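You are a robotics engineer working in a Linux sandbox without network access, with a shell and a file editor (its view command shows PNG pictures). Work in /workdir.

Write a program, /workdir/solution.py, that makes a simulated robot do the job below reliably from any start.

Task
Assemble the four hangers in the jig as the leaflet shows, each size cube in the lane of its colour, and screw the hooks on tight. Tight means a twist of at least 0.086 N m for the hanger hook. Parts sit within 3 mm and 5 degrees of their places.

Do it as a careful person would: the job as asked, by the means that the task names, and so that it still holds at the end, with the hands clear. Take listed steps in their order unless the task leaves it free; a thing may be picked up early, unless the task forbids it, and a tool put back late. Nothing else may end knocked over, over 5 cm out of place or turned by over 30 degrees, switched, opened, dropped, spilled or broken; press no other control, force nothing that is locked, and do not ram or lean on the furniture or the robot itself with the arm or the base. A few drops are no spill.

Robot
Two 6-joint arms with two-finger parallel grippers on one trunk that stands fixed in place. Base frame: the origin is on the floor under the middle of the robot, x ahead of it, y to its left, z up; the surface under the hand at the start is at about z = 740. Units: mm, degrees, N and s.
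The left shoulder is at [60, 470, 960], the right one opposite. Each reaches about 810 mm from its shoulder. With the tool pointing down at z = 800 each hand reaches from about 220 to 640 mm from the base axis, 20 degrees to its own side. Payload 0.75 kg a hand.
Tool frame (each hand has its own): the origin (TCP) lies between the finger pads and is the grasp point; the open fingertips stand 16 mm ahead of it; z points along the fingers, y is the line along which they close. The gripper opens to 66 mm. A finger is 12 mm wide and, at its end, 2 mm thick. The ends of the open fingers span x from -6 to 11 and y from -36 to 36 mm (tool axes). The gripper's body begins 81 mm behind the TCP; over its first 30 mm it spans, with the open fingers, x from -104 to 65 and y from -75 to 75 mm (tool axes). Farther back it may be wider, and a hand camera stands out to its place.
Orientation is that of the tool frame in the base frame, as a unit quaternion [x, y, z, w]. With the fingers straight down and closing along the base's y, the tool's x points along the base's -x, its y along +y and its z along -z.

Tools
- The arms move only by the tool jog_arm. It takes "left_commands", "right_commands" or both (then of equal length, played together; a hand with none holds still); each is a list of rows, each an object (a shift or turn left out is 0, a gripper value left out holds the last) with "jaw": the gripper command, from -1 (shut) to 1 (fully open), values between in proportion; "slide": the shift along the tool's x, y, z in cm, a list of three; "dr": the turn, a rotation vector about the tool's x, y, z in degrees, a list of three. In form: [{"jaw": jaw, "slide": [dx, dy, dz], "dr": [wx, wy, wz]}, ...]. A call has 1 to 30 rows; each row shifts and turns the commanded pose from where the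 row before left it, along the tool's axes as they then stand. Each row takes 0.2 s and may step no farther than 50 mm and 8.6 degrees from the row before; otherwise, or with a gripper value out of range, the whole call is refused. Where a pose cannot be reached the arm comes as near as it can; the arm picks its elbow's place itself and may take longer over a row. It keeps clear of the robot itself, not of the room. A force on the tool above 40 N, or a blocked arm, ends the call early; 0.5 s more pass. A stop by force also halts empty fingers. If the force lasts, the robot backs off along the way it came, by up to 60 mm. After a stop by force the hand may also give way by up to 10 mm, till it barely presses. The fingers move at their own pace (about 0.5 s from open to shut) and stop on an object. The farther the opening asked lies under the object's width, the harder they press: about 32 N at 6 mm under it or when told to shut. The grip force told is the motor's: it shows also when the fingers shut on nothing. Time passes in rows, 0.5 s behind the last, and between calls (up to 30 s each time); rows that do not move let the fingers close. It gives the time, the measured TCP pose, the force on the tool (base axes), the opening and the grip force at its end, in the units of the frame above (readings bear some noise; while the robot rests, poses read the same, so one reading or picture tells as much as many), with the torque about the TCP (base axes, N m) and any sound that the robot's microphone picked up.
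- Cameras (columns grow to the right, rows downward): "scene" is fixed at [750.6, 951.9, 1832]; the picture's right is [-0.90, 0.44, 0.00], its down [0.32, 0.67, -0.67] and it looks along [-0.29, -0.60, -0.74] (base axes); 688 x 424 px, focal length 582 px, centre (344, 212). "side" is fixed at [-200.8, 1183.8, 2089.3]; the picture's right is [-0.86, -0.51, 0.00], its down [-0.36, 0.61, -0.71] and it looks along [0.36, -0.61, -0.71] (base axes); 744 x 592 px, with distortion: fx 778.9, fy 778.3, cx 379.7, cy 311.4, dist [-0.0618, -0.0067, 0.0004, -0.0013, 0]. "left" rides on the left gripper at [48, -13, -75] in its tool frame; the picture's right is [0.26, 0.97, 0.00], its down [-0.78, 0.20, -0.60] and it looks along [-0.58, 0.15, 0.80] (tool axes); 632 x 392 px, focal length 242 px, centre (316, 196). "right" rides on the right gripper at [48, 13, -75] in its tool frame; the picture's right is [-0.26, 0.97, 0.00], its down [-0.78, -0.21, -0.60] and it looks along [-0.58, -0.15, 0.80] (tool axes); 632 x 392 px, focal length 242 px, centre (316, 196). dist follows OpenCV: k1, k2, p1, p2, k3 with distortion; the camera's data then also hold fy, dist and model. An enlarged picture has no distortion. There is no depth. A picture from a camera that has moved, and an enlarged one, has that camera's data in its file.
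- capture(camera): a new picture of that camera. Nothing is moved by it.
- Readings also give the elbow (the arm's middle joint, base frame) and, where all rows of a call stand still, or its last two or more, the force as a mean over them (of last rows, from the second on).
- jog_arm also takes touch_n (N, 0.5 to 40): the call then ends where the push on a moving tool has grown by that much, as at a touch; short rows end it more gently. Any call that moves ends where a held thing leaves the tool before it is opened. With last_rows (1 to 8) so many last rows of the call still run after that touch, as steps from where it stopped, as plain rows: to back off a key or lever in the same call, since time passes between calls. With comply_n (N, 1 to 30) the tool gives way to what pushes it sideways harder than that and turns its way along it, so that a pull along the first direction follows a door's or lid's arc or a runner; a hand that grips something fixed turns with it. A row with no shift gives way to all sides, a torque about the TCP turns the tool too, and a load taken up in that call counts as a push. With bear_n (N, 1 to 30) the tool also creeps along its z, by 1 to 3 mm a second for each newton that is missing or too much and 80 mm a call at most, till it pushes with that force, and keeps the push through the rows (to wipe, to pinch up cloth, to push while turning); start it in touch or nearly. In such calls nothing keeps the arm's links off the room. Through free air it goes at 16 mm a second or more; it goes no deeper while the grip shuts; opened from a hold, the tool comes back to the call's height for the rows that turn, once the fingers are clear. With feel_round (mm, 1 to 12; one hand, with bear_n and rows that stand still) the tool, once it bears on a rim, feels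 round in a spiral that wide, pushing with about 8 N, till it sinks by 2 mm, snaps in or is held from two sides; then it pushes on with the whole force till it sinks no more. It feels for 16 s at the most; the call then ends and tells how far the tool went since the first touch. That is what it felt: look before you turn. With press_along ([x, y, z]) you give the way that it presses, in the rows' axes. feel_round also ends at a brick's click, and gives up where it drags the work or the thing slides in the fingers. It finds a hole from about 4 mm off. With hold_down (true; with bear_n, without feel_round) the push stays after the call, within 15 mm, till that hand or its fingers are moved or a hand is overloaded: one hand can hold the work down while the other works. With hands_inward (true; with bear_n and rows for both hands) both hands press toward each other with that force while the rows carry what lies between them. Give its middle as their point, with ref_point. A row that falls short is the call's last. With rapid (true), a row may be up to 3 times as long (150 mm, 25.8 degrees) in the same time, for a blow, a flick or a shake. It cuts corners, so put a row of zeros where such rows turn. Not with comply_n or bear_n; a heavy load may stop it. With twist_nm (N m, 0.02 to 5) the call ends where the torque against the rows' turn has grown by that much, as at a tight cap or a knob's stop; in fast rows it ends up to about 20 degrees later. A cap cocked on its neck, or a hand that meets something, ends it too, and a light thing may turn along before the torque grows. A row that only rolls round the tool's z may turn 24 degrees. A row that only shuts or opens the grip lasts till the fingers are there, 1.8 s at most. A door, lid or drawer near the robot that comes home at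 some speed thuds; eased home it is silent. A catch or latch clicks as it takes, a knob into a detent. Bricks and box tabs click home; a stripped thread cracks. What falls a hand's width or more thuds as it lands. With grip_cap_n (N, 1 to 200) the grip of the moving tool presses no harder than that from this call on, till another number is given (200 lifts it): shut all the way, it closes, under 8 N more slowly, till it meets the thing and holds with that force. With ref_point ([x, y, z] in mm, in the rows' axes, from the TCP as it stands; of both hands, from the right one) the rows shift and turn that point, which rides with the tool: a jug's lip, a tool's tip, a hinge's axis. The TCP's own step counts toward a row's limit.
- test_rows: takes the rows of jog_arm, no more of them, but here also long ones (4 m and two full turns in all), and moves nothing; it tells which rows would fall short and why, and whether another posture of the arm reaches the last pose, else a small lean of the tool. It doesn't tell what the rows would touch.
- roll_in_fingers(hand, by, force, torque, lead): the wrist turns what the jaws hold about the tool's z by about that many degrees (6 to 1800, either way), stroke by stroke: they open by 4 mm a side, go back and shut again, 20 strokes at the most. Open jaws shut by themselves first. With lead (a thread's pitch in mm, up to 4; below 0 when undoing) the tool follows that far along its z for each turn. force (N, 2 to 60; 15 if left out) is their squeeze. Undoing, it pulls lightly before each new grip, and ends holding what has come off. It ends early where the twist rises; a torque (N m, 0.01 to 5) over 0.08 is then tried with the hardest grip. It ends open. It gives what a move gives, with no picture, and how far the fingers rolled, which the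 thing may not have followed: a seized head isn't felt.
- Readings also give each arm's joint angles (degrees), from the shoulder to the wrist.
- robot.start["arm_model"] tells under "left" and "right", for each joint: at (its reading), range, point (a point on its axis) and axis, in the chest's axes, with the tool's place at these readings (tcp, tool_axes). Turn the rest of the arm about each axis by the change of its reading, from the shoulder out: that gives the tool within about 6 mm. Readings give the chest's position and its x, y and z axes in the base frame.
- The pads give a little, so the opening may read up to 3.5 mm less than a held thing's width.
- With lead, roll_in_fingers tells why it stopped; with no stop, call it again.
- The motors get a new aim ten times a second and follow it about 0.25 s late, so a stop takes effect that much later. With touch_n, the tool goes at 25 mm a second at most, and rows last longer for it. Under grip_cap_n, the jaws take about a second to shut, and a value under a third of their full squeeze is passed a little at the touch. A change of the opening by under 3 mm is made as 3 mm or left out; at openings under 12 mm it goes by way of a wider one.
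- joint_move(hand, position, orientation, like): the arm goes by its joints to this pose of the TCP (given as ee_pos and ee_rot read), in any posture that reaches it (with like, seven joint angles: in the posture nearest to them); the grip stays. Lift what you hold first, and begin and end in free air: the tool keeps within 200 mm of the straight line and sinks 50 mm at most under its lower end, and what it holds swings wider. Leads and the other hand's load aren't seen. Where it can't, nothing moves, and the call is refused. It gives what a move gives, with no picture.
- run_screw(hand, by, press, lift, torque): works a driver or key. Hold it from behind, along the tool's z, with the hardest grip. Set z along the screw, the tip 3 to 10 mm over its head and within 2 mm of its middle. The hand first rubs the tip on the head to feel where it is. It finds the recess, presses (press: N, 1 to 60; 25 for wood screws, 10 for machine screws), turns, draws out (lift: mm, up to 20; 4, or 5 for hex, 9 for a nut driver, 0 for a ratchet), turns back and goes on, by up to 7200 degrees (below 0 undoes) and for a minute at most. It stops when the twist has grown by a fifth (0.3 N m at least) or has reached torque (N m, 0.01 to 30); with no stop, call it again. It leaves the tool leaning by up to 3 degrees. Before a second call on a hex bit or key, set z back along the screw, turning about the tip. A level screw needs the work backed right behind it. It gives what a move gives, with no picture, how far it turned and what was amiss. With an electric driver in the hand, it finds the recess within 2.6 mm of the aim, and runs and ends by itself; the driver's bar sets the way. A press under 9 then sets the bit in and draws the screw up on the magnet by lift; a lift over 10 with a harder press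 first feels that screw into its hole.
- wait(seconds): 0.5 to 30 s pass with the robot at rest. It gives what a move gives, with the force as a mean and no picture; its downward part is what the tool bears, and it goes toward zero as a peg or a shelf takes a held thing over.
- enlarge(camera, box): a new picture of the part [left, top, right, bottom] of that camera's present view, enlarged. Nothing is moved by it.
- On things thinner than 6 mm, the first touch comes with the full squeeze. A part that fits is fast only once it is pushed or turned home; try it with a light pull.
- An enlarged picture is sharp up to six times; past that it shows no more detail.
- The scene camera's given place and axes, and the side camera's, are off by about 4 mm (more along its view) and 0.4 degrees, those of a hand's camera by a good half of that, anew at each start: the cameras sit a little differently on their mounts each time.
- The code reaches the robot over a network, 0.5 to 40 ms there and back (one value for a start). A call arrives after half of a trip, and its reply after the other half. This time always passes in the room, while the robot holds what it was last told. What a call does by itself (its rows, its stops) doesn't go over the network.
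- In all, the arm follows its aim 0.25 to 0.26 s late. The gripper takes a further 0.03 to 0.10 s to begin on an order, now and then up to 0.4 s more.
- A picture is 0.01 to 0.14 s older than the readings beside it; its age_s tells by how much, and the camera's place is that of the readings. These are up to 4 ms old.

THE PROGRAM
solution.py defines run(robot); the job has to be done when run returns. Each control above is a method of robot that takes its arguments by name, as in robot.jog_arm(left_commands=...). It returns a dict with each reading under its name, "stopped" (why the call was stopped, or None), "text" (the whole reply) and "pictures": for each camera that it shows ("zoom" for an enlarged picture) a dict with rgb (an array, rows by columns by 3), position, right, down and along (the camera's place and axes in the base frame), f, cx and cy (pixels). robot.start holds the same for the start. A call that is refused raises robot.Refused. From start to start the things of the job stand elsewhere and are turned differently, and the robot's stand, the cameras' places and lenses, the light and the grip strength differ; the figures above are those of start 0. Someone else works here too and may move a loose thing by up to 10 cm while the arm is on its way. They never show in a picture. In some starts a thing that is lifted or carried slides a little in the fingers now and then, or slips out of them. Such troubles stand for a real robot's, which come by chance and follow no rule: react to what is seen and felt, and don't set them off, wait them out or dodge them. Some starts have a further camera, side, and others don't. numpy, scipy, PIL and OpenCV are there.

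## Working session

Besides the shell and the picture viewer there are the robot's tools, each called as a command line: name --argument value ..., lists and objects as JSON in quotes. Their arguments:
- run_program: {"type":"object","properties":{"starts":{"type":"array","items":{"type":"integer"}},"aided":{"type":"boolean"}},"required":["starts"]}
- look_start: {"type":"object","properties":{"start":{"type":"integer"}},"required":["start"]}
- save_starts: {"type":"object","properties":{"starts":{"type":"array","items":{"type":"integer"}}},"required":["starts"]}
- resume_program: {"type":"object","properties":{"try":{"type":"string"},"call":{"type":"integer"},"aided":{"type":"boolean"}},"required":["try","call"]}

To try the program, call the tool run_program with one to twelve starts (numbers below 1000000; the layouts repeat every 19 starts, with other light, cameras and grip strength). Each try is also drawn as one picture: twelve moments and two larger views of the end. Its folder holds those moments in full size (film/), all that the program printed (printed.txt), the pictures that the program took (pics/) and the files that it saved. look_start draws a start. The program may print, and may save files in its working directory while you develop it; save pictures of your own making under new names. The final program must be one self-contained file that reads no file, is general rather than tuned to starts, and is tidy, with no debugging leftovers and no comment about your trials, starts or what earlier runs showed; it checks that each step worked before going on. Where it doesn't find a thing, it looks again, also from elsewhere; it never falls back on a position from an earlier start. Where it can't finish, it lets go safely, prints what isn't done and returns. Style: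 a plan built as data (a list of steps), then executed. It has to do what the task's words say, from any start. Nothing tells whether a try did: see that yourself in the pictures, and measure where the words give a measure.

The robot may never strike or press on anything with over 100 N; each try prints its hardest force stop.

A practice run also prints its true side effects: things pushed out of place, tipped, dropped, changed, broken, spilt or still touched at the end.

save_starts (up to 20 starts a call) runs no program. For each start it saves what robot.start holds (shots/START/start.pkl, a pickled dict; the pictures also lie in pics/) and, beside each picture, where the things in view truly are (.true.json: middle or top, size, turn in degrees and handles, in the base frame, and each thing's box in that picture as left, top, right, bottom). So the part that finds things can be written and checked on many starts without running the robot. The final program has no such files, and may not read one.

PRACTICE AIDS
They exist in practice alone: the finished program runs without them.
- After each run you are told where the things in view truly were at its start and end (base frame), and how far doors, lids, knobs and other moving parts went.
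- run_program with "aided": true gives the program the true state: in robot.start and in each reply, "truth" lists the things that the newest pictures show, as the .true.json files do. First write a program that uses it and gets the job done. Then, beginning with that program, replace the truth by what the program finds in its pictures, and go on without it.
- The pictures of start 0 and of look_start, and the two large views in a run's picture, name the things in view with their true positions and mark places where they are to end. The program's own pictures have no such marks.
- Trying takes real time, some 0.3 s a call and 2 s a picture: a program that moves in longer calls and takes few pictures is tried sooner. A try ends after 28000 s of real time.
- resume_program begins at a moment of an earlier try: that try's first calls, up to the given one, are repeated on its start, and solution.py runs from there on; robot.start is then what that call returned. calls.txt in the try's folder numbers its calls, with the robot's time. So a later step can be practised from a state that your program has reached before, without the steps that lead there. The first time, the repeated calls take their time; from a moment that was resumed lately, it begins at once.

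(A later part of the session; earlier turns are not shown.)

```bash
cd /workdir; cat src/65_eyes.py
```

```text
# ---------------------------------------------------------------- looking

PADS = TIP - 5 * UP         # where a part lies between the fingers, in the tool frame
CLOSE_UPS = {'bar': ((0, 0, 70), 70), 'yoke': ((0, 0, 52), 55), 'cube': ((0, 0, 0), 40), 'hook': ((0, 0, 14), 48)}


def among(point, places):
    return np.linalg.norm(places - point, axis=1).min() < 15


def neighbours(part):
    """The poses of the parts that would stand next to this one in its rack."""
    step = np.array([0, 68, 0] if part.kind == 'hook' else [55, 0, 0])
    return [part.pose @ pose(p=side * step) for side in (-1, 1)]


def squared(grip, hold, up):
    """A frame between the pads, with its z against the way that the part would slide; and the hold, set square to the pads."""
    if grip.stem:
        up = unit(hold[:3, 2] * (1, 0, 1))
        turn = swing(hold[:3, 2], up)
    else:
        turn = swing(hold[:3, :3] @ grip.pose[:3, 1], np.array([0.0, 1.0, 0.0]))
    return pose(rot_y(math.atan2(up[0], up[2])), PADS), pose(turn, PADS - turn @ PADS) @ hold


def solid(part):
    """The pieces of a part that show whichever way up it is."""
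    return part.pieces[:1] if part.kind == 'cube' else part.pieces


def look_alikes(kind, T):
    """The pose, and those that are easily mistaken for it."""
    return [T @ A for A in spins(2 if kind == 'hook' else 1)]


def refit(part, starts, stands, spread):
    """The best fit of the part to some views, each with its screens, from any of the starts; and the pose that it gives.

    The spread is in level axes through the part's origin."""
    found = []
    for T in starts:
        level = flat_pose(T[:3, 3], 0)
        fit = track([Sight(view, level, screens) for view, screens in stands], [piece.moved(inv(level) @ T) for piece in solid(part)], spread)
        found.append((fit, nudged(level, fit.nudge) @ inv(level) @ T))
    return max(found, key=lambda pair: pair[0].agreeing - 0.4 * pair[0].sought)


class Eyes:
    """Finds and measures things with the cameras on the hands."""

    def __init__(self, cell):
        self.cell = cell

    def screens(self, arm, *but):
        """What may hide a thing from the arm's camera."""
        return self.cell.around(arm, self.cell.unknown, *but) + ([] if arm.load in but else arm.carried())

    def pictures(self, arm, kind, T):
        point, span = CLOSE_UPS[kind]
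        return [look(arm, apply(T, point), span)] + ([] if kind == 'cube' else [look(arm)])

    def tour(self, arm, options, marks, count, but=None, axis=np.zeros(3)):
        """Visits some of the postures: each time the one that shows the most marks, or shows them from a new side.

        With an axis, only the sides round that axis count."""
        frame, fingers = View(arm.whole_view, arm.lens), Obstacles([arm.fingers(np.eye(4))])
        room, shown, rays = Obstacles(self.screens(arm, *[but] * bool(but))), [], []
        for T in map(arm.tool, options):
            local, eye = apply(inv(T), marks), apply(T, frame.eye)
            shown.append((frame.shows(frame.project(local), 15) & ~fingers.hide(frame.eye, local) & ~room.hide(eye, marks))
                         * ramp(np.linalg.norm(marks - eye, axis=1), 520, 300))
            rays.append(unit((marks - eye) @ (np.eye(3) - np.outer(axis, axis))))
        worth = np.array(shown)
        while count and worth.sum() > 0:
            best = int(np.argmax(worth.sum(1) / (5 + np.linalg.norm(options - arm.q, axis=1))))
            worth[best] = 0
            try:
                path = self.cell.route(arm, options[best])
            except Trouble:
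                continue
            log('   tour', len(options), round(shown[best].mean(), 2), apply(arm.tool(options[best]), frame.eye))
            worth *= 1 - shown[best] * (1 - 0.55 * ramp(np.linalg.norm(rays - rays[best], axis=2), 0.2, 0.9))
            count -= 1
            arm.travel(path)
            yield

    def scout(self, arm, low, high, count):
        """Pictures of a patch of the table."""
        cell = self.cell
        cell.make_room(arm)
        arm.jaws(66)
        options = cell.free_views(arm, [q for target in cell.ground(area(low + 40, high, 90)) for q in viewpoints(
            arm, target, (0,), (0, 18, 36), (-40, 0, 40), (290,))])
        for _ in self.tour(arm, options, cell.ground(area(low, high, 30)) + 12 * UP, count):
            yield look(arm)

    def vacant(self, points):
        """Which of the points are clear of all that is known."""
        return self.cell.scenery(self.cell.unknown).distances(points) > 3

    def spot(self, arm, views, kind, colour, places):
        """The parts of that kind that the views show and that are not known yet."""
        if kind == 'cube':
            yield from self.spot_cubes(arm, views[-1], colour, places)
            return
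        (line, _), _, _, height = SKELETONS[kind]
        guesses = [T for thing in self.cell.things if thing.kind == kind for T in neighbours(thing)]
        guesses += islice(scan(views, kind, places[self.vacant(places + height * UP)]), 8)
        while guesses:
            T = guesses.pop(0)
            if among(T[:3, 3], places) and self.vacant(apply(T, line[abs(line[:, 1]) < 85])).all():
                part = Thing(kind, T)
                fit, part.pose = refit(part, look_alikes(kind, T), [(view, self.screens(arm)) for view in views],
                                       (3, 4, 1, 0.3, 0.3, 8 if kind == 'hook' else 2.5))
                if fit.share > 0.5:
                    log('   spot', kind, T[:3, 3], round(fit.share, 2), fit.sought)
                if fit.share > 0.57 and fit.agreeing > 30:
                    guesses[:0] = neighbours(part)
                    yield part

    def spot_cubes(self, arm, view, colour, places):
        tried = []
        for middle, size in blobs(view, colour, TRAY_Z + 8):
            for _ in range(2):
                middle = view.hit(view.project(middle), self.cell.ground(middle[None])[0, 2] + 8)
            if (150 < size < 900 and all(np.linalg.norm(middle - other) > 10 for other in tried) and len(tried) < 4
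                    and among(middle, places) and self.vacant(middle[None] + 9 * UP)[0]):
                tried.append(middle)
                T = measure_cube(look(arm, middle, 45), colour, middle, self.screens(arm))
                log('   spot cube', colour, middle, size, T is not None and T[:3, 2])
                if T is not None:
                    yield Thing('cube', T, colour)

    def search(self, arm, wanted, low, high, count):
        """Looks over a patch of the table for parts, given by kind and colour. Those found leave the list and are given."""
        low, high = np.array(low, float), np.array(high, float)
        places, views, found = self.cell.ground(area(low, high, 3)), [], []
        for view in self.scout(arm, low, high, count) if wanted else ():
            views.append(view)
            for kind, colour in dict.fromkeys(wanted):
                for part in islice(self.spot(arm, views[-4:], kind, colour, places), wanted.count((kind, colour))):
                    wanted.remove((kind, colour))
                    found.append(part)
                    self.cell.things.append(part)
            if not wanted:
                break
        return found

    def survey(self):
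        """Finds the parts: the bars and cubes with the left arm, the yokes and hooks with the right one."""
        cell, side = self.cell, self.cell.jig.place[1]
        cell.things = [thing for thing in cell.things if thing.kind in ('fixture', 'jig')]
        bars = self.search(cell.left, [('bar', '')] * 4, (300, side + 130), (690, side + 470), 6)
        if len(bars) < 4:
            raise Trouble('not all bars are to be seen')
        middle = np.mean([bar.place for bar in bars], axis=0) * (1, 1, 0)
        cell.bench = Thing('bench', flat_pose(middle, np.median([wrap(yaw_of(bar.pose), math.pi) for bar in bars])))
        cell.things.append(cell.bench)
        wanted = [('cube', colour) for colour in COLOURS]
        self.search(cell.left, wanted, (210, side + 130), (740, 560), 8)
        others = [('yoke', '')] * 4
        yokes = self.search(cell.right, others, *apply(cell.bench.pose, [(-110, -735, 0), (110, -480, 0)])[:, :2], 8)
        if len(yokes) == 4:
            way = middle - np.mean([yoke.place for yoke in yokes], axis=0)
            cell.bench.pose = flat_pose(middle, math.atan2(-way[0], way[1]))
        others += [('hook', '')] * 4
        self.search(cell.right, others, *apply(cell.bench.pose, [(-210, -745, 0), (-110, -470, 0)])[:, :2], 8)
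        if cell.unknown in cell.things:
            cell.things.remove(cell.unknown)
        log('bench', middle, yaw_of(cell.bench.pose) / RAD, 'missing', wanted + others)

    def examine(self, part):
        """Looks closely at what may be a part that lies anyhow, and corrects its pose. Tells whether it is that part."""
        cell, points = self.cell, apply(part.pose, np.concatenate(list(cores(part.kind, part.colour).values())))
        middle, span = points.mean(0), 1.1 * np.linalg.norm(np.ptp(points, axis=0)) + 28
        options = {arm: list(viewpoints(arm, middle, (-50, -25, 0, 25, 50), (0, 20, 40), (-50, 0, 50), (190, 250))) for arm in cell.arms}
        arm = max(cell.arms, key=lambda arm: len(options[arm]))
        cell.make_room(arm)
        arm.jaws(66)
        clear = [q for q in cell.free_views(arm, options[arm]) if Obstacles([part]).clearance(arm.bulk(q)) > 35]
        stands = [(look(arm, middle, span), self.screens(arm)) for _ in self.tour(arm, clear, points, 3)]
        if len(stands) < 2:
            return False
        starts = look_alikes(part.kind, part.pose)
        if part.kind == 'cube':
            starts += [flat_pose(part.place, yaw) for yaw in degrees(0, 60, 30)]
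        for doubt in (3, 1):
            turn = doubt * {'cube': 3, 'hook': 2}.get(part.kind, 1.3)
            fit, part.pose = refit(part, starts, stands, (doubt, doubt, doubt, turn, turn, turn))
            starts = [part.pose]
        log('   examine', part.kind, part.place, part.pose[:3, 2], round(fit.share, 2), fit.sought)
        if part.kind == 'cube':
            part.pose = way_up([view for view, _ in stands], part.pose, part.colour)
            log('     faces', [round(face_score(view, part.pose, part.colour), 2) for view, _ in stands], part.pose[:3, 2])
        return fit.share > 0.55 and fit.agreeing > 40

    def find_stray(self, views, kind, colour, low, high):
        """Looks for an unknown part of that kind in the views of a patch of the table. Tells whether it has been found."""
        cell, rated = self.cell, []
        known = cell.backdrop()
        for T in islice(stray_poses(views, known, kind, colour, np.r_[low - 60, TABLE_Z], np.r_[high + 60, 900]), 5):
            part, turn = Thing(kind, T, colour, astray=True), 3 if kind in ('bar', 'yoke') else 6
            fit, part.pose = refit(part, [T], [(view, known) for view in views], (3, 3, 3, turn, turn, turn))
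            log('   stray', kind, part.place, round(fit.share, 2), fit.sought)
            rated += [(fit.agreeing - 0.4 * fit.sought, part)] * (fit.share > 0.4)
        for _, part in sorted(rated, key=lambda pair: -pair[0])[:3]:
            if self.examine(part):
                cell.things.append(part)
                return True
        return False

    def gone(self, views):
        """Forgets the loose parts that the views should show but do not, and gives their kinds and colours."""
        missed = []
        for part in self.cell.loose():
            screens = [thing for thing in self.cell.backdrop() if thing is not part]
            fit, _ = refit(part, [part.pose], [(view, screens) for view in views], (1.5, 1.5, 1, 1, 1, 1))
            if fit.sought > 80:
                log('   still there', part.kind, round(fit.share, 2), fit.sought)
            if fit.sought > 80 and fit.share < 0.42:
                self.cell.things.remove(part)
                missed.append((part.kind, part.colour))
        return missed

    def seek(self, kind, colour, near):
        """Looks for a part round the place where it was last, then in the jig, then all over. Tells whether it is found."""
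        cell, views, wanted = self.cell, [], [(kind, colour)]
        arms = sorted(cell.arms, key=lambda arm: np.linalg.norm(arm.shoulder - near))
        patches = [(arms[0], near[:2] - 130, near[:2] + 130, 6), (arms[0], near[:2] - 220, near[:2] + 220, 7)]
        patches += [(arm, cell.jig.place[:2] - 140, cell.jig.place[:2] + 140, 5) for arm in arms]
        patches += [(arm, *np.sort([(215, a), (740, b)] * np.array([1, np.sign(arm.shoulder[1])]), axis=0), 6)
                    for arm in arms for a, b in ((-60, 260), (240, 595))]
        for arm, low, high, count in patches:
            low, high = np.clip([low, high], (215, -600), (760, 600))
            fresh = list(self.scout(arm, low, high, count))
            wanted += self.gone(fresh) if fresh and not views else []
            views += fresh
            wanted = [sort for sort in wanted if not (fresh and self.find_stray(views[-10:], *sort, low, high))]
            if (kind, colour) not in wanted:
                return True
        log('   NOT FOUND', kind, colour)
        return False

    def lose(self, part):
        """Forgets a part that is not where it was, and looks for it."""
        self.cell.things.remove(part)
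        self.seek(part.kind, part.colour, part.place)

    def measure(self, arm, part, spread):
        """Corrects the pose of a part that lies still, from where the arm is. Tells whether the part is there."""
        views, screens = self.pictures(arm, part.kind, part.pose), self.screens(arm, part)
        fit, T = refit(part, look_alikes(part.kind, part.pose), [(view, screens) for view in views], spread)
        log('   measure', part.kind, fit.nudge[:3], fit.nudge[3:] / RAD, round(fit.share, 2), fit.sought, 'FLIP' * bool(gap(T, part.pose)[1] > 2))
        if fit.share < (0.36 if part.kind == 'cube' else 0.5) or fit.agreeing < 15:
            return False
        part.pose = way_up(views, T, part.colour) if part.kind == 'cube' else T
        return True

    def check_hold(self, arm):
        """Measures how the part lies in the fingers: as it was taken, or slid down by more or less."""
        part, grip = arm.load, arm.grip
        views, screens = self.pictures(arm, part.kind, arm.tcp @ arm.hold), self.screens(arm, part)

        def trial(hold, drop, across, down, turn):
            frame, hold = squared(grip, hold, arm.tcp[2, :3])
            local = raised(inv(frame) @ hold, -drop)
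            spread = np.array([across, 0.45, down, 0.5, turn, 4 if grip.stem else 0.5]) + (not grip.fine) * np.array([1, 0.5, 1, 3, 2, 4])
            fit = track([Sight(view, arm.tcp @ frame, screens) for view in views], [piece.moved(local) for piece in part.pieces], spread)
            return fit, nudged(frame, fit.nudge) @ local

        still = trial(arm.grasp, 0, 0.7, 0.7, 0.7)
        slides = [trial(arm.grasp, *guess) for guess in ((4, 1, 3, 3), (11, 1.5, 3.5, 5), (19, 2, 3.5, 7))]
        if gap(arm.grasp, arm.hold)[0] > 3:
            slides.append(trial(arm.hold, 0, 1.5, 2, 3))
        slid = max(slides, key=lambda pair: pair[0].score)
        fit, hold = slid if slid[0].score > still[0].score + 0.08 else still
        log('   hold', part.kind, (inv(arm.grasp) @ hold)[:3, 3], rotvec((inv(arm.grasp) @ hold)[:3, :3]) / RAD, round(still[0].share, 2), round(slid[0].share, 2), fit.sought, arm.opening, 'SLID' * (fit is slid[0]))
        if fit.share > 0.42:
            arm.hold = hold

    def sight_jig(self, arm, view, T):
        """Where the view shows the jig, if that is near T; else None."""
        jig, mounted = self.cell.jig, self.cell.mounted()
        for kinds, spread in (((Sight,), (5, 5, 3, 0.2, 0.2, 1.5)), ((Sight, LabelSight), (1.5, 1.5, 1.5, 0.2, 0.2, 0.5))):
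            screens = self.screens(arm, jig, *mounted) + [fixture(T, *jig.pieces[1:])]
            screens += [Thing(part.kind, T @ inv(jig.pose) @ part.pose) for part in mounted]
            fit = track([kind(view, T, screens) for kind in kinds], PATCHES, spread)
            T = nudged(T, fit.nudge)
        log('   jig seen', (inv(jig.pose) @ T)[:3, 3], rotvec((inv(jig.pose) @ T)[:3, :3]) / RAD, round(fit.share, 2), fit.sought)
        return T if fit.share > 0.6 and fit.agreeing > 40 else None

    def watch(self, arm):
        """Has the idle hand's camera tell how the held bar or yoke stands to the jig, and corrects the hold by that."""
        cell, jig, part = self.cell, self.cell.jig, arm.load
        idle, T = cell.other(arm), arm.tcp @ arm.hold
        ends = apply(T, [(0, y, 8) for y in (-122, 122)])
        marks = np.r_[np.tile(ends, (4, 1)), apply(T, [(0, 0, 20), (0, 0, 40)]),
                      apply(jig.pose, [(x + 15, y, 2) for x in LANES.values() for y in (-60, 35, 85)])]
        idle.jaws(66)
        options = cell.free_views(idle, viewpoints(idle, (T[:3, 3] + jig.place) / 2, range(-60, 76, 15), (30, 42, 54),
                                                   (-50, -20, 20, 50), (230, 280, 330)), 45)
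        stands = []
        for _ in self.tour(idle, options, marks, 4, part, T[:3, 1]):
            whole = look(idle)
            seen = self.sight_jig(idle, whole, jig.pose)
            if seen is not None:
                screens = self.screens(idle, part)
                middle = fixture(T, box((-15, 15), (-100, 100), (-8, 20)))
                stands.append((seen, [(whole, screens)] + [(look(idle, end, 80), screens + [middle])
                                                           for end in ends if whole.shows(whole.project(end), 10)]))
            if len(stands) == 2:
                break
        else:
            raise Trouble('the jig is not to be seen')
        cell.move_jig(between(stands[0][0], stands[1][0], 0.5))
        sights = [Sight(view, seen @ inv(jig.pose) @ T, screens) for seen, views in stands for view, screens in views]
        for spread in ((3, 3, 3, 1.5, 1.5, 1.5), (7, 7, 8, 3, 7, 3)):
            fit = track(sights, part.pieces, spread, 96)
            log('   watch', fit.nudge[:3], fit.nudge[3:] / RAD, round(fit.share, 2), fit.sought)
            if fit.share > 0.5:
                arm.hold = nudged(arm.hold, fit.nudge)
                return
        raise Trouble(f'the {part.kind} is not to be seen over the jig')

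    def measure_stud(self, arm, hanger):
        """How the stud's tip is displaced from where it is thought to be, seen past the held part from two sides."""
        bar, cube = hanger['bar'], hanger.get('cube')
        tip, above, frame = raised(bar.pose, STUD_TOP), arm.tcp, View(arm.whole_view, arm.lens)
        carried, room = Obstacles([arm.fingers(np.eye(4)), Thing(arm.load.kind, arm.hold)]), self.cell.obstacles(arm)
        marks = apply(tip, np.r_[ring(5, 1, 8), ring(5, -8, 8)])
        stands = [T for step in product(range(-48, 49, 8), range(-48, 49, 8), (2, 18)) for T in [shifted(above, step)]
                  if frame.shows(frame.project(local := apply(inv(T), marks)), 20).all() and not carried.hide(frame.eye, local).any()
                  and arm.joints(T) is not None and room.clearance(arm.points(T), 6) >= 6]
        if not stands:
            raise Trouble('the stud is hidden')
        rays = unit(tip[:3, 3] - np.array([apply(T, frame.eye) for T in stands]))
        ways = np.array([gap(T, above)[0] for T in stands])
        merits = np.minimum(abs(np.cross(rays[:, None], rays)[..., 2]), 0.24) - 0.002 * (ways[:, None] + ways)
        views = []
        for index in divmod(int(merits.argmax()), len(stands)):
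            arm.glide(stands[index], step=14, rest=2)
            views.append((look(arm, tip[:3, 3] - 9 * UP, 36), self.screens(arm, bar, cube)))
        log('   pair', len(stands), round(merits.max(), 2), ways[list(divmod(int(merits.argmax()), len(stands)))])
        start, doubts = tip, (2, 5)
        if cube:
            fit = track([Sight(view, cube.pose, screens) for view, screens in views], cube.pieces[:1], (3, 3, 1.5, 0.3, 0.3, 4))
            log('   cube under', fit.nudge[:3], fit.nudge[3:] / RAD, round(fit.share, 2), fit.sought)
            if fit.share > 0.4:
                start, doubts = shifted(tip, cube.pose[:3, :3] @ fit.nudge[:3]), (0.6, 2)
        stud = [rod((0, 0, -24), (0, 0, -10), 2.5), bar.pieces[-1].moved(pose(p=-STUD_TOP * UP))]
        sights = [Sight(view, start, screens + [cube] * bool(cube)) for view, screens in views]
        for doubt in doubts:
            fit = track(sights, stud, (doubt, doubt, 0.8, 1, 1, 0.01))
            log('   stud', fit.nudge[:3], fit.nudge[3:] / RAD, round(fit.share, 2), fit.sought, len(sights))
            if fit.share > 0.4:
                return nudged(start, fit.nudge)[:3, 3] - tip[:3, 3]
        raise Trouble('the stud is not to be seen')

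    def measure_jig(self):
        """Finds the jig anew, in case it has moved: two views have to agree."""
        cell, jig, found = self.cell, self.cell.jig, []
        for arm in sorted(cell.arms, key=lambda arm: np.linalg.norm(arm.shoulder - jig.place)):
            middle = apply(jig.pose, (0, 40, 0))[:2]
            for view in self.scout(arm, middle - 125, middle + 125, 5):
                T = self.sight_jig(arm, view, match_jig(view, jig.pose))
                for other in found if T is not None else ():
                    if gap(T, other)[0] < 6:
                        cell.move_jig(between(T, other, 0.5))
                        log('   jig', jig.place, yaw_of(jig.pose) / RAD)
                        return
                found += [T] * (T is not None)
        raise Trouble('the jig is not to be seen')
```

```bash
cd /workdir; cat src/50_cell.py; cat dev/full.py; cat mk.sh p.sh ev.sh
```

```text
# ---------------------------------------------------------------- the workplace

class Cell:
    """What is known of the workplace, and moves that keep clear of it."""

    def __init__(self, robot):
        self.robot = robot
        self.left, self.right = self.arms = [Arm(robot, 'left'), Arm(robot, 'right')]
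        self.things = [fixture(np.eye(4), box((0, 1200), (-900, 900), (0, TABLE_Z)),
                               box((-200, 182), (-610, 610), (0, 838)))]
        self.unknown = fixture(np.eye(4), box((0, 1200), (-900, 900), (0, 850)), box((660, 1200), (-420, 220), (0, 1000)))
        self.things.append(self.unknown)
        self.jig = self.bench = None
        self.jig_yaw = 0.0      # as it was found
        self.hangers = {colour: {} for colour in COLOURS}       # the parts that are in place, by kind

    def mounted(self):
        return [part for hanger in self.hangers.values() for part in hanger.values()]

    def move_jig(self, T):
        """Takes note that the jig, and what it holds, is at another place."""
        shift = flat_pose((*T[:2, 3], FLOOR_Z), yaw_of(T)) @ inv(self.jig.pose)
        for thing in [self.jig] + self.mounted():
            thing.pose = shift @ thing.pose

    def ground(self, places):
        """The places, set down on the table, the tray or the jig's floor."""
        heights = np.full(len(places), TABLE_Z if self.bench else TRAY_Z)
        for thing, top in ((self.bench, TRAY_Z), (self.jig, FLOOR_Z)):
            if thing:
                corners, local = thing.pieces[0].corners, apply(inv(thing.pose), places)
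                heights[((local > corners.min(0) - 4) & (local < corners.max(0) + 4))[:, :2].all(1)] = top
        return np.c_[places[:, :2], heights]

    def rested(self, part):
        """The part's pose, with its lowest point on the ground if it is near it."""
        rise = self.ground(part.place[None])[0, 2] - apply(part.pose, part_points(part.kind))[:, 2].min()
        return raised(part.pose, rise * (abs(rise) < 4))

    def way_out(self, part):
        """How far the part has to go straight up to be clear of everything."""
        room, points = self.scenery(part), apply(part.pose, part_points(part.kind))
        return next((rise for rise in range(25, 100, 6) if room.clearance(points + rise * UP, 8) > 7), 100)

    def buried(self, part):
        """Whether another part lies over this one."""
        room, points = self.scenery(part), apply(part.pose, part_points(part.kind))
        return min(room.clearance(points + rise * UP, 1) for rise in range(8, 40, 6)) < -3.5

    def loose(self):
        return [thing for thing in self.things if thing.kind in HANDLING and thing not in self.mounted()]

    def backdrop(self):
        """All that is known to be in the pictures, with the paint of the tray and of the jig's floor."""
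        return ([thing for thing in self.things if thing.kind not in ('fixture', 'bench')]
                + [fixture(self.bench.pose, *TRAY), fixture(self.jig.pose, *PATCHES, *STICKERS)])

    def other(self, arm):
        return self.right if arm is self.left else self.left

    def scenery(self, *but):
        return Obstacles([thing for thing in self.things if thing not in but])

    def around(self, arm, *but):
        """Everything that the arm may hit, the other arm included."""
        other = self.other(arm)
        return [thing for thing in self.things if thing not in (arm.load, other.load, *but)] + other.body() + (
            [] if other.load in but else other.carried())

    def obstacles(self, arm, *but):
        return Obstacles(self.around(arm, *but))

    def detours(self, arm, goal):
        """Lists of postures on the way to the goal: ever higher arches, and ever wider swerves."""
        ends, arches, swerves = [(q, arm.tool(q)[2, 3]) for q in (arm.q, goal)], [], []
        for rise in (0, 20, 40, 60, 80, 100, 125, 150, 200, 250, 310):
            top = min(z for _, z in ends) + rise
            via = [arm.lifted(q, top - z) for q, z in ends if top > z]
            if all(q is not None for q in via):
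                arches.append(via)
        random = np.random.default_rng(0)
        for spread in np.linspace(8, 30, 120) * RAD:
            swerve, rise = random.normal(size=6) * spread, random.uniform(20, 120)
            first, last = (arm.lifted(q, rise) for q, _ in ends)
            if first is not None and last is not None:
                swerves.append([first, np.clip((first + last) / 2 + swerve, *arm.limits.T), last])
        return arches, swerves

    def route(self, arm, goal):
        """The most direct way to the goal that keeps clear of everything, as joint vectors."""
        room = self.obstacles(arm)
        ends = [(arm.tool(q), room.clearance(arm.bulk(q))) for q in (arm.q, goal)]

        def clear(q):
            margin = min([ample] + [0.8 * tight - 1 + 0.2 * gap(arm.tool(q), T)[0] for T, tight in ends])
            return room.clearance(arm.bulk(q), 27) > margin

        arches, swerves = self.detours(arm, goal)
        for ample, via in [*product((26, 16), arches), *product((20, 12), swerves), *product((8,), arches)]:
            path = []
            for a, b in zip([arm.q] + via, via + [goal]):
                length, angle = gap(arm.tool(a), arm.tool(b))
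                path += [a + share * (b - a) for share in eased(max(length / 36, angle / (7 * RAD), abs(b - a).max() / (9 * RAD)))]
            if all(map(clear, via + path + [(a + b) / 2 for a, b in zip([arm.q] + path, path)])):
                return path
        raise Trouble(f'no clear way for the {arm.side} arm')

    def travel(self, arm, goal):
        arm.travel(self.route(arm, goal))

    def park(self, arm):
        side = np.sign(arm.shoulder[1])
        T = pose(hand_axes(0, 0), (arm.shoulder[0] + 260, arm.shoulder[1] - 30 * side, 1030))
        if gap(arm.tcp, T)[0] > 20:
            self.travel(arm, arm.posture(T))

    def make_room(self, arm):
        if not self.other(arm).load:
            self.park(self.other(arm))

    def free_views(self, arm, postures, margin=30):
        room = self.obstacles(arm)
        return [q for q in postures if arm.strain(q) < 0.7 and room.clearance(arm.bulk(q), margin) >= margin]

    def find_jig(self, arm):
        """Looks round from above till the empty jig is seen."""
        for heading, reach in product((50, 35, 65), (470, 380)):
            R = hand_axes(-np.sign(arm.shoulder[1]) * heading * RAD, 10 * RAD)
            self.travel(arm, arm.joints(pose(R, (arm.shoulder + reach * unit(-R[:, 0] * (1, 1, 0))) * (1, 1, 0) + 990 * UP)))
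            view = look(arm)
            found = measure_empty_jig(view)
            if found:
                return sighting(arm, view, *found), found[0]
        raise Trouble('the jig is not to be seen')

    def calibrate(self):
        """Finds the jig, and from pictures of it how the hands truly stand at given readings."""
        self.jig = self.jig or Thing('jig', np.eye(4))
        sightings = []
        for arm in self.arms:
            self.park(arm)
            arm.reset_aim()
        for arm in reversed(self.arms):
            first, rough = self.find_jig(arm)
            own = [first]
            jig = adjust(own, rough)[0]
            options = self.free_views(arm, viewpoints(arm, apply(jig, (0, 25, 0)), (-40, -20, 0, 20, 40), (10, 22, 34, 46),
                                                      (-50, -25, 0, 25, 50), (240, 310)), 25)
            visited = [arm.q]
            while len(own) < 8 and len(visited) < 15:
                spread = np.array([min(np.linalg.norm(q - old) for old in visited) for q in options])
                near = np.array([np.linalg.norm(q - arm.q) for q in options])
                visited.append(options[int(np.argmax(spread - 0.35 * near))])
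                self.travel(arm, visited[-1])
                view = look(arm)
                found = measure_empty_jig(view)
                if found:
                    own.append(sighting(arm, view, *found))
                    jig = adjust(own, jig)[0]
            self.park(arm)
            sightings += own
        self.jig.pose, misfits = adjust(sightings, jig)
        log('misfits', misfits.round(1))
        self.jig_yaw = yaw_of(self.jig.pose)
        self.things.append(self.jig)
# dev: whole pipeline with checkpoints; INJECT = {kind: share of the carry at which the jaws open}
STATE={}
import builtins
def print(*a,**k):
    if k or not str(a[0]).startswith('trouble'): builtins.print(*a,**k)
def short(step):
    w=step.what.split()
    return {'find':'calibrate' if w[2]=='jig' else 'survey','bring':'jig'}.get(w[0]) or ('screw' if w[0]=='screw' else w[2])+'_'+step.lane
def upgrade(job):
    C=job.cell
    if not hasattr(C,'jig_yaw'): C.jig_yaw=yaw_of(C.jig.pose)
    if not hasattr(job.hands,'turns'): job.hands.turns=dict.fromkeys(COLOURS,0.)
    for A in C.arms:
        if not hasattr(A,'range'): A.range=A.limits-A.SPARE
        if not hasattr(A,'grip'): A.grip=A.source=None
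def trouble_hook(job,e,count):
    import traceback
    robot=ROBOT[0]
    if not isinstance(e,Trouble): log('ERROR',traceback.format_exc())
    scene(robot,min(job.cell.arms,key=lambda A:A.tcp[2,3]).tcp[:3,3]-30*UP,3)
    checkpoint(f"{STATE['name']}_t{count}",(job,STATE['done']),robot)
def injector(job,plan):
    import random
    C=job.cell;travel=Cell.travel;rnd=random.Random(int(ROBOT[0].n)+len(plan))
    def bad(self,arm,goal):
        key=STATE['name']
        if arm.load and key in plan:
            share=plan.pop(key);path=self.route(arm,goal);arm.wish=arm.q.copy();arm.drift[:]=0
            rows=arm.rows(path[:max(1,int(len(path)*share))]);rows[-1]=dict(rows[-1],jaw=arm.grip.opening/33-1)
            try: arm.play(rows+[{}]*2)
            except Trouble as e: pass
            arm.slipped=True;log('DROPPED',arm.load.kind,(arm.tcp@arm.hold)[:3,3]);raise Trouble('injected drop')
        travel(self,arm,goal)
    Cell.travel=bad
def run(robot):
    if RESUME:
        (job,done),robot=restore(RESUME,robot);ROBOT[0]=robot;upgrade(job)
    else: robot=ROBOT[0]=Counting(robot);job=Job(robot);done=[]
    stop,*drops=STOP.split(',');STATE['done']=done
    if drops==['random']:
        import random
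        r=random.Random(int(robot.start['pictures']['left']['rgb'].sum()))
        plan={f'{k}_{r.choice(COLOURS)}':r.uniform(.2,1) for k in HANDLING};log('plan',plan);injector(job,plan);drops=[]
    if drops: injector(job,{d.split('=')[0]:float(d.split('=')[1]) for d in drops})
    failed=set();first=RESUME and '_t' in RESUME.split('/')[-1]
    for stage in(preparation,assembly):
        for step in stage(job):
            name=STATE['name']=short(step)
            if name in done or step.lane in failed: continue
            if stop and name.startswith(stop): return
            if first: first=False;attempt(job,job.recover,False)
            if execute(job,[step]):
                print('FAILED',name);log('FAILED',name);failed.add(step.lane)
                if not step.lane or drops: return
                continue
            done.append(name);checkpoint(name,(job,done),robot)
    attempt(job,job.park,False)
    scene(robot,job.cell.jig.place+60*UP,4)
    import resource
    print('END t',robot.t,'failed',failed,'MB',resource.getrusage(0).ru_maxrss//1024)
#!/bin/bash
# mk.sh probe [checkpoint-file] [last step]
cd /workdir; (cat src/*.py dev/debug.py dev/aid.py; echo "RESUME='${2:+/workdir/runs/$2}';STOP='$3'"; cat dev/$1.py) > solution.py; python3 -m py_compile solution.py
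#!/bin/bash
# p.sh RUN [grep-v pattern]
f=/workdir/runs/$1/log.txt; [ -f $f ] || f=/workdir/runs/$1/printed.txt
sed 's/  */ /g;s/np.float64//g;s/\[ /[/g' $f | grep -v -E "${2:-XXXX}" | cut -c1-150
#!/bin/bash
# ev.sh RUN : events round troubles
python3 - "$@" <<'P'
import sys,re
L=[re.sub(r' +',' ',l.rstrip()).replace('[ ','[').replace('np.float64','') for l in open(f'/workdir/runs/{sys.argv[1]}/log.txt')]
L=[l for l in L if re.search(r'TROUBLE|DROPPED|examine|FAILED|NOT |from \[|^\[[a-z_]+[a-su-z] call|faces|STUCK',l) and 'injected' not in l]
out=[];buf=[]
for l in L:
    if l.startswith('['):
        if any(re.search('TROUBLE|DROPPED|NOT ',x) for x in buf): out+=buf+[l]
        buf=[]
    else: buf.append(l)
out+=buf;last=None
for l in out:
    l=re.sub(r'(\d{2,})\.\d*',r'\1',l);l=re.sub(r'^ ?\d+ ','',l);k=re.sub(r'^\d+ f\d+ ','',l)
    if k!=last: print(l[:150])
    last=k
P
```

```bash
cd /workdir; ./ev.sh 042_start100 | head -40; echo ======; ./ev.sh 042_start101 | head -50; echo =====; cat dev/lib.py | head -120
```

```text
77 f77 bar red: left from [438 240 752] to [392 -145 766 ] place tilt 38 38 cost 1.89
91 f83 DROPPED bar [424 -64 871]
117 f105 examine bar [435 -40 790] [0.55 -0.83 0.06] 0.77 703
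117 f105 TROUBLE the bar slipped out of the fingers
123 f109 bar red: right from [435 -40 789] to [392 -145 766 ] place tilt 49 52 cost 2.19
149 f125 TROUBLE the bar is not to be seen over the jig
170 f139 bar red: right from [395 -147 787] to [391 -145 766 ] place tilt 2 0 cost 1.5
[bar_red call 216 t 344 cpu 46]
360 f223 yoke blue: right from [559 -364 752] to [373 64 778 ] place tilt 25 25 cost 1.64
422 f261 TROUBLE the jig is not to be seen
448 f280 yoke blue: right from [503 -364 752] to [373 63 778 ] place tilt 25 25 cost 1.63
486 f296 yoke blue: left from [365 64 786] to [373 63 778 ] place tilt 2 0 cost 1.5
[yoke_blue call 525 t 718 cpu 77]
525 f314 yoke green: right from [448 -364 752] to [379 -6.45 778 ] place tilt 0 0 cost 1.5
565 f330 yoke green: right from [373 -5.09 787] to [379 -6.45 778 ] place tilt 3 5 cost 1.5
580 f336 TROUBLE the yoke has slid in the fingers
600 f345 yoke green: right from [370 -5.29 790] to [378 -6.92 778 ] place tilt 3 5 cost 1.5
612 f351 TROUBLE the yoke has slid in the fingers
633 f360 yoke green: right from [380 -4.61 791] to [378 -6.71 778 ] place tilt 3 5 cost 1.5
646 f366 TROUBLE the yoke has slid in the fingers
665 f375 yoke green: left from [378 -4.24 795] to [378 -6.8 778 ] place tilt 3 5 cost 1.5
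693 f393 examine yoke [380 -5.73 777] [0. 0.01 1. ] 0.71 555
693 f393 TROUBLE the yoke was not where it had been
[yoke_green call 700 t 943 cpu 104]
775 f431 yoke red: right from [560 -362 754] to [392 -146 778 ] place tilt 1 0 cost 1.5
788 f437 DROPPED yoke [512 -256 858]
813 f452 examine yoke [527 -281 752] [-0.01 -0. 1. ] 0.56 608
813 f452 TROUBLE the yoke slipped out of the fingers
819 f456 yoke red: right from [527 -281 752] to [391 -146 778 ] place tilt 1 0 cost 1.5
[yoke_red call 860 t 1152 cpu 130]
860 f474 cube red: left from [616 198 748] to [391 -146 844 ] place tilt 40 40 cost 1.96
886 f492 examine cube [687 171 746] [0.01 0.06 1. ] 0.58 303
886 f492 faces [(1.45), (1.25), (1.24)] [0.01 0.06 1. ]
886 f492 TROUBLE the cube was not where it had been
893 f496 TROUBLE no grip takes the cube to its place
924 f516 FAILED cube_red
924 f516 cube yellow: left from [252 370 760] to [385 -76 844 ] place tilt 25 25 cost 1.83
[cube_yellow call 951 t 1372 cpu 227]
951 f532 cube green: left from [345 191 760] to [379 -6.87 844 ] place tilt 5 5 cost 1.51
961 f538 DROPPED cube [352 195 899]
======
122 f88 bar green: left from [650 328 752] to [524 18 766 ] place tilt 30 30 cost 1.69
136 f94 DROPPED bar [525 18 822]
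162 f115 examine bar [524 17 765 ] [-0. -0. 1.] 0.79 607
162 f115 TROUBLE the bar slipped out of the fingers
[bar_green call 168 t 281 cpu 33]
372 f209 yoke red: right from [648 -276 752] to [386 44 778 ] place tilt 30 30 cost 2.79
388 f215 DROPPED yoke [388 43 857]
414 f230 examine yoke [386 43 778] [-0. -0. 1.] 0.75 574
414 f230 TROUBLE the yoke slipped out of the fingers
[yoke_red call 420 t 572 cpu 58]
420 f234 cube blue: left from [331 398 748 ] to [422 230 760 ] ground tilt 5 5 cost 3.7
431 f240 DROPPED cube [352 380 794]
453 f249 TROUBLE row 1 steps farther than a row can; nothing moved
 if self.examine(part):
 File "solution.py", line 1734, in examine
456 f249 TROUBLE row 1 steps farther than a row can; nothing moved
493 f276 examine cube [587 87 767 ] [-0.87 0.1 -0.48] 0.31 17
493 f276 faces [0.0, 0.0, (0.36)] [0.05 0.99 0.13]
503 f281 examine cube [596 86 770] [0.04 -0.25 0.97] 0.0 0
503 f281 faces [0.0, 0.0, 0.0] [0.04 -0.25 0.97]
511 f286 examine cube [592 82 770] [-0.42 -0.63 0.65] 0.0 0
511 f286 faces [0.0, 0.0, 0.0] [-0.42 -0.63 0.65]
526 f286 TROUBLE row 1 steps farther than a row can; nothing moved
575 f310 FAILED cube_blue
575 f310 cube green: left from [445 402 760] to [524 18 844 ] place tilt 30 30 cost 1.68
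577 f310 TROUBLE row 11 steps farther than a row can; nothing moved
580 f310 TROUBLE row 12 steps farther than a row can; nothing moved
592 f316 TROUBLE row 1 steps farther than a row can; nothing moved
607 f322 TROUBLE row 11 steps farther than a row can; nothing moved
619 f328 TROUBLE row 1 steps farther than a row can; nothing moved
622 f328 TROUBLE row 11 steps farther than a row can; nothing moved
623 f328 FAILED cube_green
623 f328 cube yellow: left from [361 260 760 ] to [455 30 844 ] place tilt 15 15 cost 1.55
628 f329 TROUBLE row 6 steps farther than a row can; nothing moved
638 f335 TROUBLE row 1 steps farther than a row can; nothing moved
697 f365 FAILED cube_yellow
697 f365 cube red: left from [702 352 748 ] to [422 230 760 ] ground tilt 30 30 cost 4.18 ROUGH [-2. -4.33 1.49] 18
714 f366 TROUBLE row 9 steps farther than a row can; nothing moved
726 f372 TROUBLE row 1 steps farther than a row can; nothing moved
786 f402 FAILED cube_red
=====
import glob,pickle,json,sys,time,os
from PIL import Image
for _f in sorted(glob.glob('/workdir/src/*.py')): exec(compile(open(_f).read(),_f,'exec'))
np.set_printoptions(precision=2,suppress=True,linewidth=180)
def loadpic(p):
    c=json.load(open(p[:-4]+'.json'));c['rgb']=np.array(Image.open(p).convert('RGB'));return c
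def overlay(view,items,scale=1,gamma=1):
    im=cv2.resize((255*(view.rgb[...,::-1]/255)**gamma).astype(np.uint8),None,fx=scale,fy=scale,interpolation=cv2.INTER_CUBIC)
    for it in items:
        pieces,T=it[:2];col=it[2] if len(it)>2 else (255,0,255)
        P,n,o=outline(view,pieces,T,5/scale);P=P[~Obstacles([view.fingers]).hide(view.eye,apply(T,P))]
        for p in view.project(apply(T,P)): cv2.circle(im,tuple(np.round((p+.5)*scale-.5).astype(int)),0 if scale<2 else 1,col,-1)
    return im
def sheet(ims,out,cols=3):
    ims=list(ims);h=max(i.shape[0] for i in ims);w=max(i.shape[1] for i in ims)
    S=np.zeros((h*((len(ims)+cols-1)//cols),w*cols,3),np.uint8)
    for k,i in enumerate(ims): S[k//cols*h:k//cols*h+i.shape[0],k%cols*w:k%cols*w+i.shape[1]]=i
    cv2.imwrite(out,S)
def view_of(s):
    return View(dict(rgb=s['rgb'],f=s['f'],cx=s['c'][0],cy=s['c'][1]),s['pose'],Thing('f',s['tcp'],pieces=finger_pieces(s['opening']+(1.5 if 1<s['opening']<17 else 0))))
def shots(run): return pickle.load(open(f'/workdir/runs/{run}/shots.pkl','rb'))
def rectify(v,T,xs,ys,res=.5):
    X,Y=np.meshgrid(np.arange(*xs,res),np.arange(*ys,res));P=apply(T,np.stack([X,Y,0*X],-1))
    im=sample(v.rgb,v.project(P));im[v.depth(P)<10]=0;return im[::-1,:,::-1].astype(np.uint8).copy()
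def ticks(im,xs,ys,res,step=10):
    H=im.shape[0]
    for x in range(int(math.ceil(xs[0]/step))*step,int(xs[1]),step):
        for y in range(int(math.ceil(ys[0]/step))*step,int(ys[1]),step):
            p=(int(round((x-xs[0])/res)),H-1-int(round((y-ys[0])/res)));cv2.circle(im,p,1,(255,0,255) if x%50 or y%50 else (255,255,0),-1)
            if x%50==0 and y%50==0: cv2.putText(im,f'{x},{y}',(p[0]+2,p[1]-2),0,.35,(255,0,0),1)
    return im
def shape_fit(sets,make,p0,names=None,spread=(3,1,3,3,4,3),rounds=3,show=True):
    """sets: list of (list of sights, H) ; make(p)->pieces. Joint fit of shape parameters and one nudge per set."""
    p=np.array(p0,float)
    for it in range(rounds):
        rowsA=[];rowsb=[];xs=[];info=[]
        for k,(sights,H) in enumerate(sets):
            pcs=[q.moved(H) for q in make(p)];f=track(sights,pcs,spread);xs.append(f.nudge);info.append(f)
            for s in sights:
                v=s.view;T=nudged(s.pose,f.nudge)
                P,n,pa=outline(v,pcs,T,3);ok=~Obstacles([v.fingers,*s.screens]).hide(v.eye,apply(T,P));P,n,pa=P[ok],n[ok],pa[ok]
                if len(P)<5: continue
                px=v.project(apply(T,P));per=v.f/v.depth(apply(T,P))
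                off,st=steps_across(v,px,n,pa,np.maximum(.6*per,2.5));j=np.argmax(st*np.exp(-.5*(off/np.maximum(.3*per,1)[:,None])**2),1)
                off=off[np.arange(len(j)),j];st=st[np.arange(len(j)),j]
                J=slopes(lambda y:(v.project(apply(nudged(s.pose,y),P))*n).sum(1),f.nudge)
                Jp=np.zeros((len(P),len(p)))
                for a in range(len(p)):
                    q=p.copy();q[a]+=.1;P2,n2,pa2=outline(v,[u.moved(H) for u in make(q)],T,.7);px2=v.project(apply(T,P2))
                    d=np.linalg.norm(px[:,None]-px2[None],axis=2)+100*(n@n2.T<.8)+100*(pa[:,None]!=pa2[None]);m=d.argmin(1)
                    Jp[:,a]=((px2[m]-px)*n).sum(1)/.1*(d.min(1)<8)
                w=np.sqrt(st/(1+(off/np.maximum(.15*per,.7))**2))/.7
                A=np.zeros((len(P),len(p)+6*len(sets)));A[:,:len(p)]=Jp;A[:,len(p)+6*k:len(p)+6*k+6]=J
                rowsA.append(A*w[:,None]);rowsb.append(off*w)
        sp=np.r_[np.ones(len(p)),np.tile(np.array(spread)*[1,1,1,RAD,RAD,RAD],len(sets))]/2
        A=np.vstack(rowsA+[np.diag(1/sp)]);b=np.r_[np.concatenate(rowsb),np.r_[p0-p,-np.concatenate(xs)]/sp]
        d=np.linalg.lstsq(A,b,rcond=None)[0];p=p+d[:len(p)];sd=np.sqrt(np.diag(np.linalg.inv(A.T@A)))[:len(p)]*2
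        if show: print(it,p,'+-',sd,'rms',np.sqrt(np.mean((b-A@d)**2)).round(2))
    for f in info: print('   ',f.nudge[:3],f.nudge[3:]/RAD,round(f.share,2))
    return p,info
def held_set(ss):
    return [Sight(view_of(s),s['tcp']@pose(p=(2.5,0,11))) for s in ss],inv(pose(p=(2.5,0,11)))@ss[0]['hold']
def fits(run):
    out={}
    with open(f'/workdir/runs/{run}/fits.pkl','rb') as f:
        while True:
            try: r=pickle.load(f)
            except EOFError: return out
            r['run']=run;out[r['n']]=r
def unfold(r):
    P=lambda ps:[Piece(*p) for p in ps];S=[]
    for s in r['sights']:
        v=View(dict(rgb=cv2.imread(f"/workdir/runs/{r['run']}/fit_{s['file']}"),f=s['f'],cx=s['c'][0],cy=s['c'][1]),s['cam'],Thing('f',s['fingers'][0],pieces=P(s['fingers'][1])))
        S.append((LabelSight if s['label'] else Sight)(v,s['pose'],[Thing(k,T,pieces=p and P(p)) for k,T,p in s['screens']]))
    return S,P(r['pieces']),r['spread']
def draw(s,pcs,x,text='',before=True):
    v=s.view;im=v.rgb[...,::-1].astype(np.uint8).copy()
    for y,col in ((0*x,(255,200,0)),(x,(255,0,255)))[0 if before else 1:]:
        T=nudged(s.pose,y);P=apply(T,outline(v,pcs,T,5)[0])
        if len(P):
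            for p in v.project(P[~Obstacles([v.fingers,*s.screens]).hide(v.eye,P)]): cv2.circle(im,tuple(np.round(p).astype(int)),1,col,-1)
    cv2.putText(im,text,(4,385),0,.6,(0,255,255),2);return im
def show(run,ns,out='/tmp/s.png',cols=3,most=2,redo=False):
    F=fits(run);ims=[]
    for n in ns:
        r=F[n];S,pcs,sp=unfold(r);x,sh=r['nudge'],r['share']
        if redo: f=track(S,pcs,sp);x,sh=f.nudge,f.share
        ims+=[draw(s,pcs,x,f"{n} {r['who']} {sh:.2f}") for s in [s for s in S if type(s)==Sight][:most]]
    sheet(ims,out,cols)
def load_ck(path):
    import types
    m=types.ModuleType('<run_path>');m.__dict__.update(globals());sys.modules['<run_path>']=m
    class U(pickle.Unpickler):
        def persistent_load(s,p): return None
    (job,done),n,start=U(open('/workdir/runs/'+path,'rb')).load();return job
def scouts(run):
    out=[]
    with open(f'/workdir/runs/{run}/scouts.pkl','rb') as f:
        while True:
            try: r=pickle.load(f)
            except EOFError: return out
            v=View(dict(rgb=r['rgb'],f=r['f'],cx=r['c'][0],cy=r['c'][1]),r['pose'],Thing('f',r['tcp'],pieces=finger_pieces(r['opening'])));v.call=r['call'];out.append(v)
log=lambda *a:print(*a)
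def kabsch(a,b):
    ca,cb=a.mean(0),b.mean(0);U,_,V=np.linalg.svd((b-cb).T@(a-ca));R=U@np.diag([1,1,np.linalg.det(U@V)])@V;return pose(R,cb-R@ca)
def kind_of(pcs): return {7:'bar',15:'yoke',3:'cube',11:'hook'}.get(len(pcs))
def carries(run):
    F=fits(run);out=[];last=None
    for n,r in F.items():
        if r['who'] in('<genexpr>','check_hold','<listcomp>') and len(r['pieces']) in (7,15,3,11) and r['spread'][1]==.7:
            if last and last['call']==r['call']: continue
            if not last or any(F[k]['who']=='measure' for k in range(last['n'],n)): out.append([])
            out[-1].append(r);last=r
    return out
def hold_of(r):
    S,pcs,_=unfold(r);k=kind_of(pcs);tcp=S[0].view.fingers.pose
    return k,S,tcp,inv(tcp)@S[0].pose@kabsch(np.concatenate([p.corners for p in SHAPES[k]]),np.concatenate([p.corners for p in pcs])),pcs[0].paint
```

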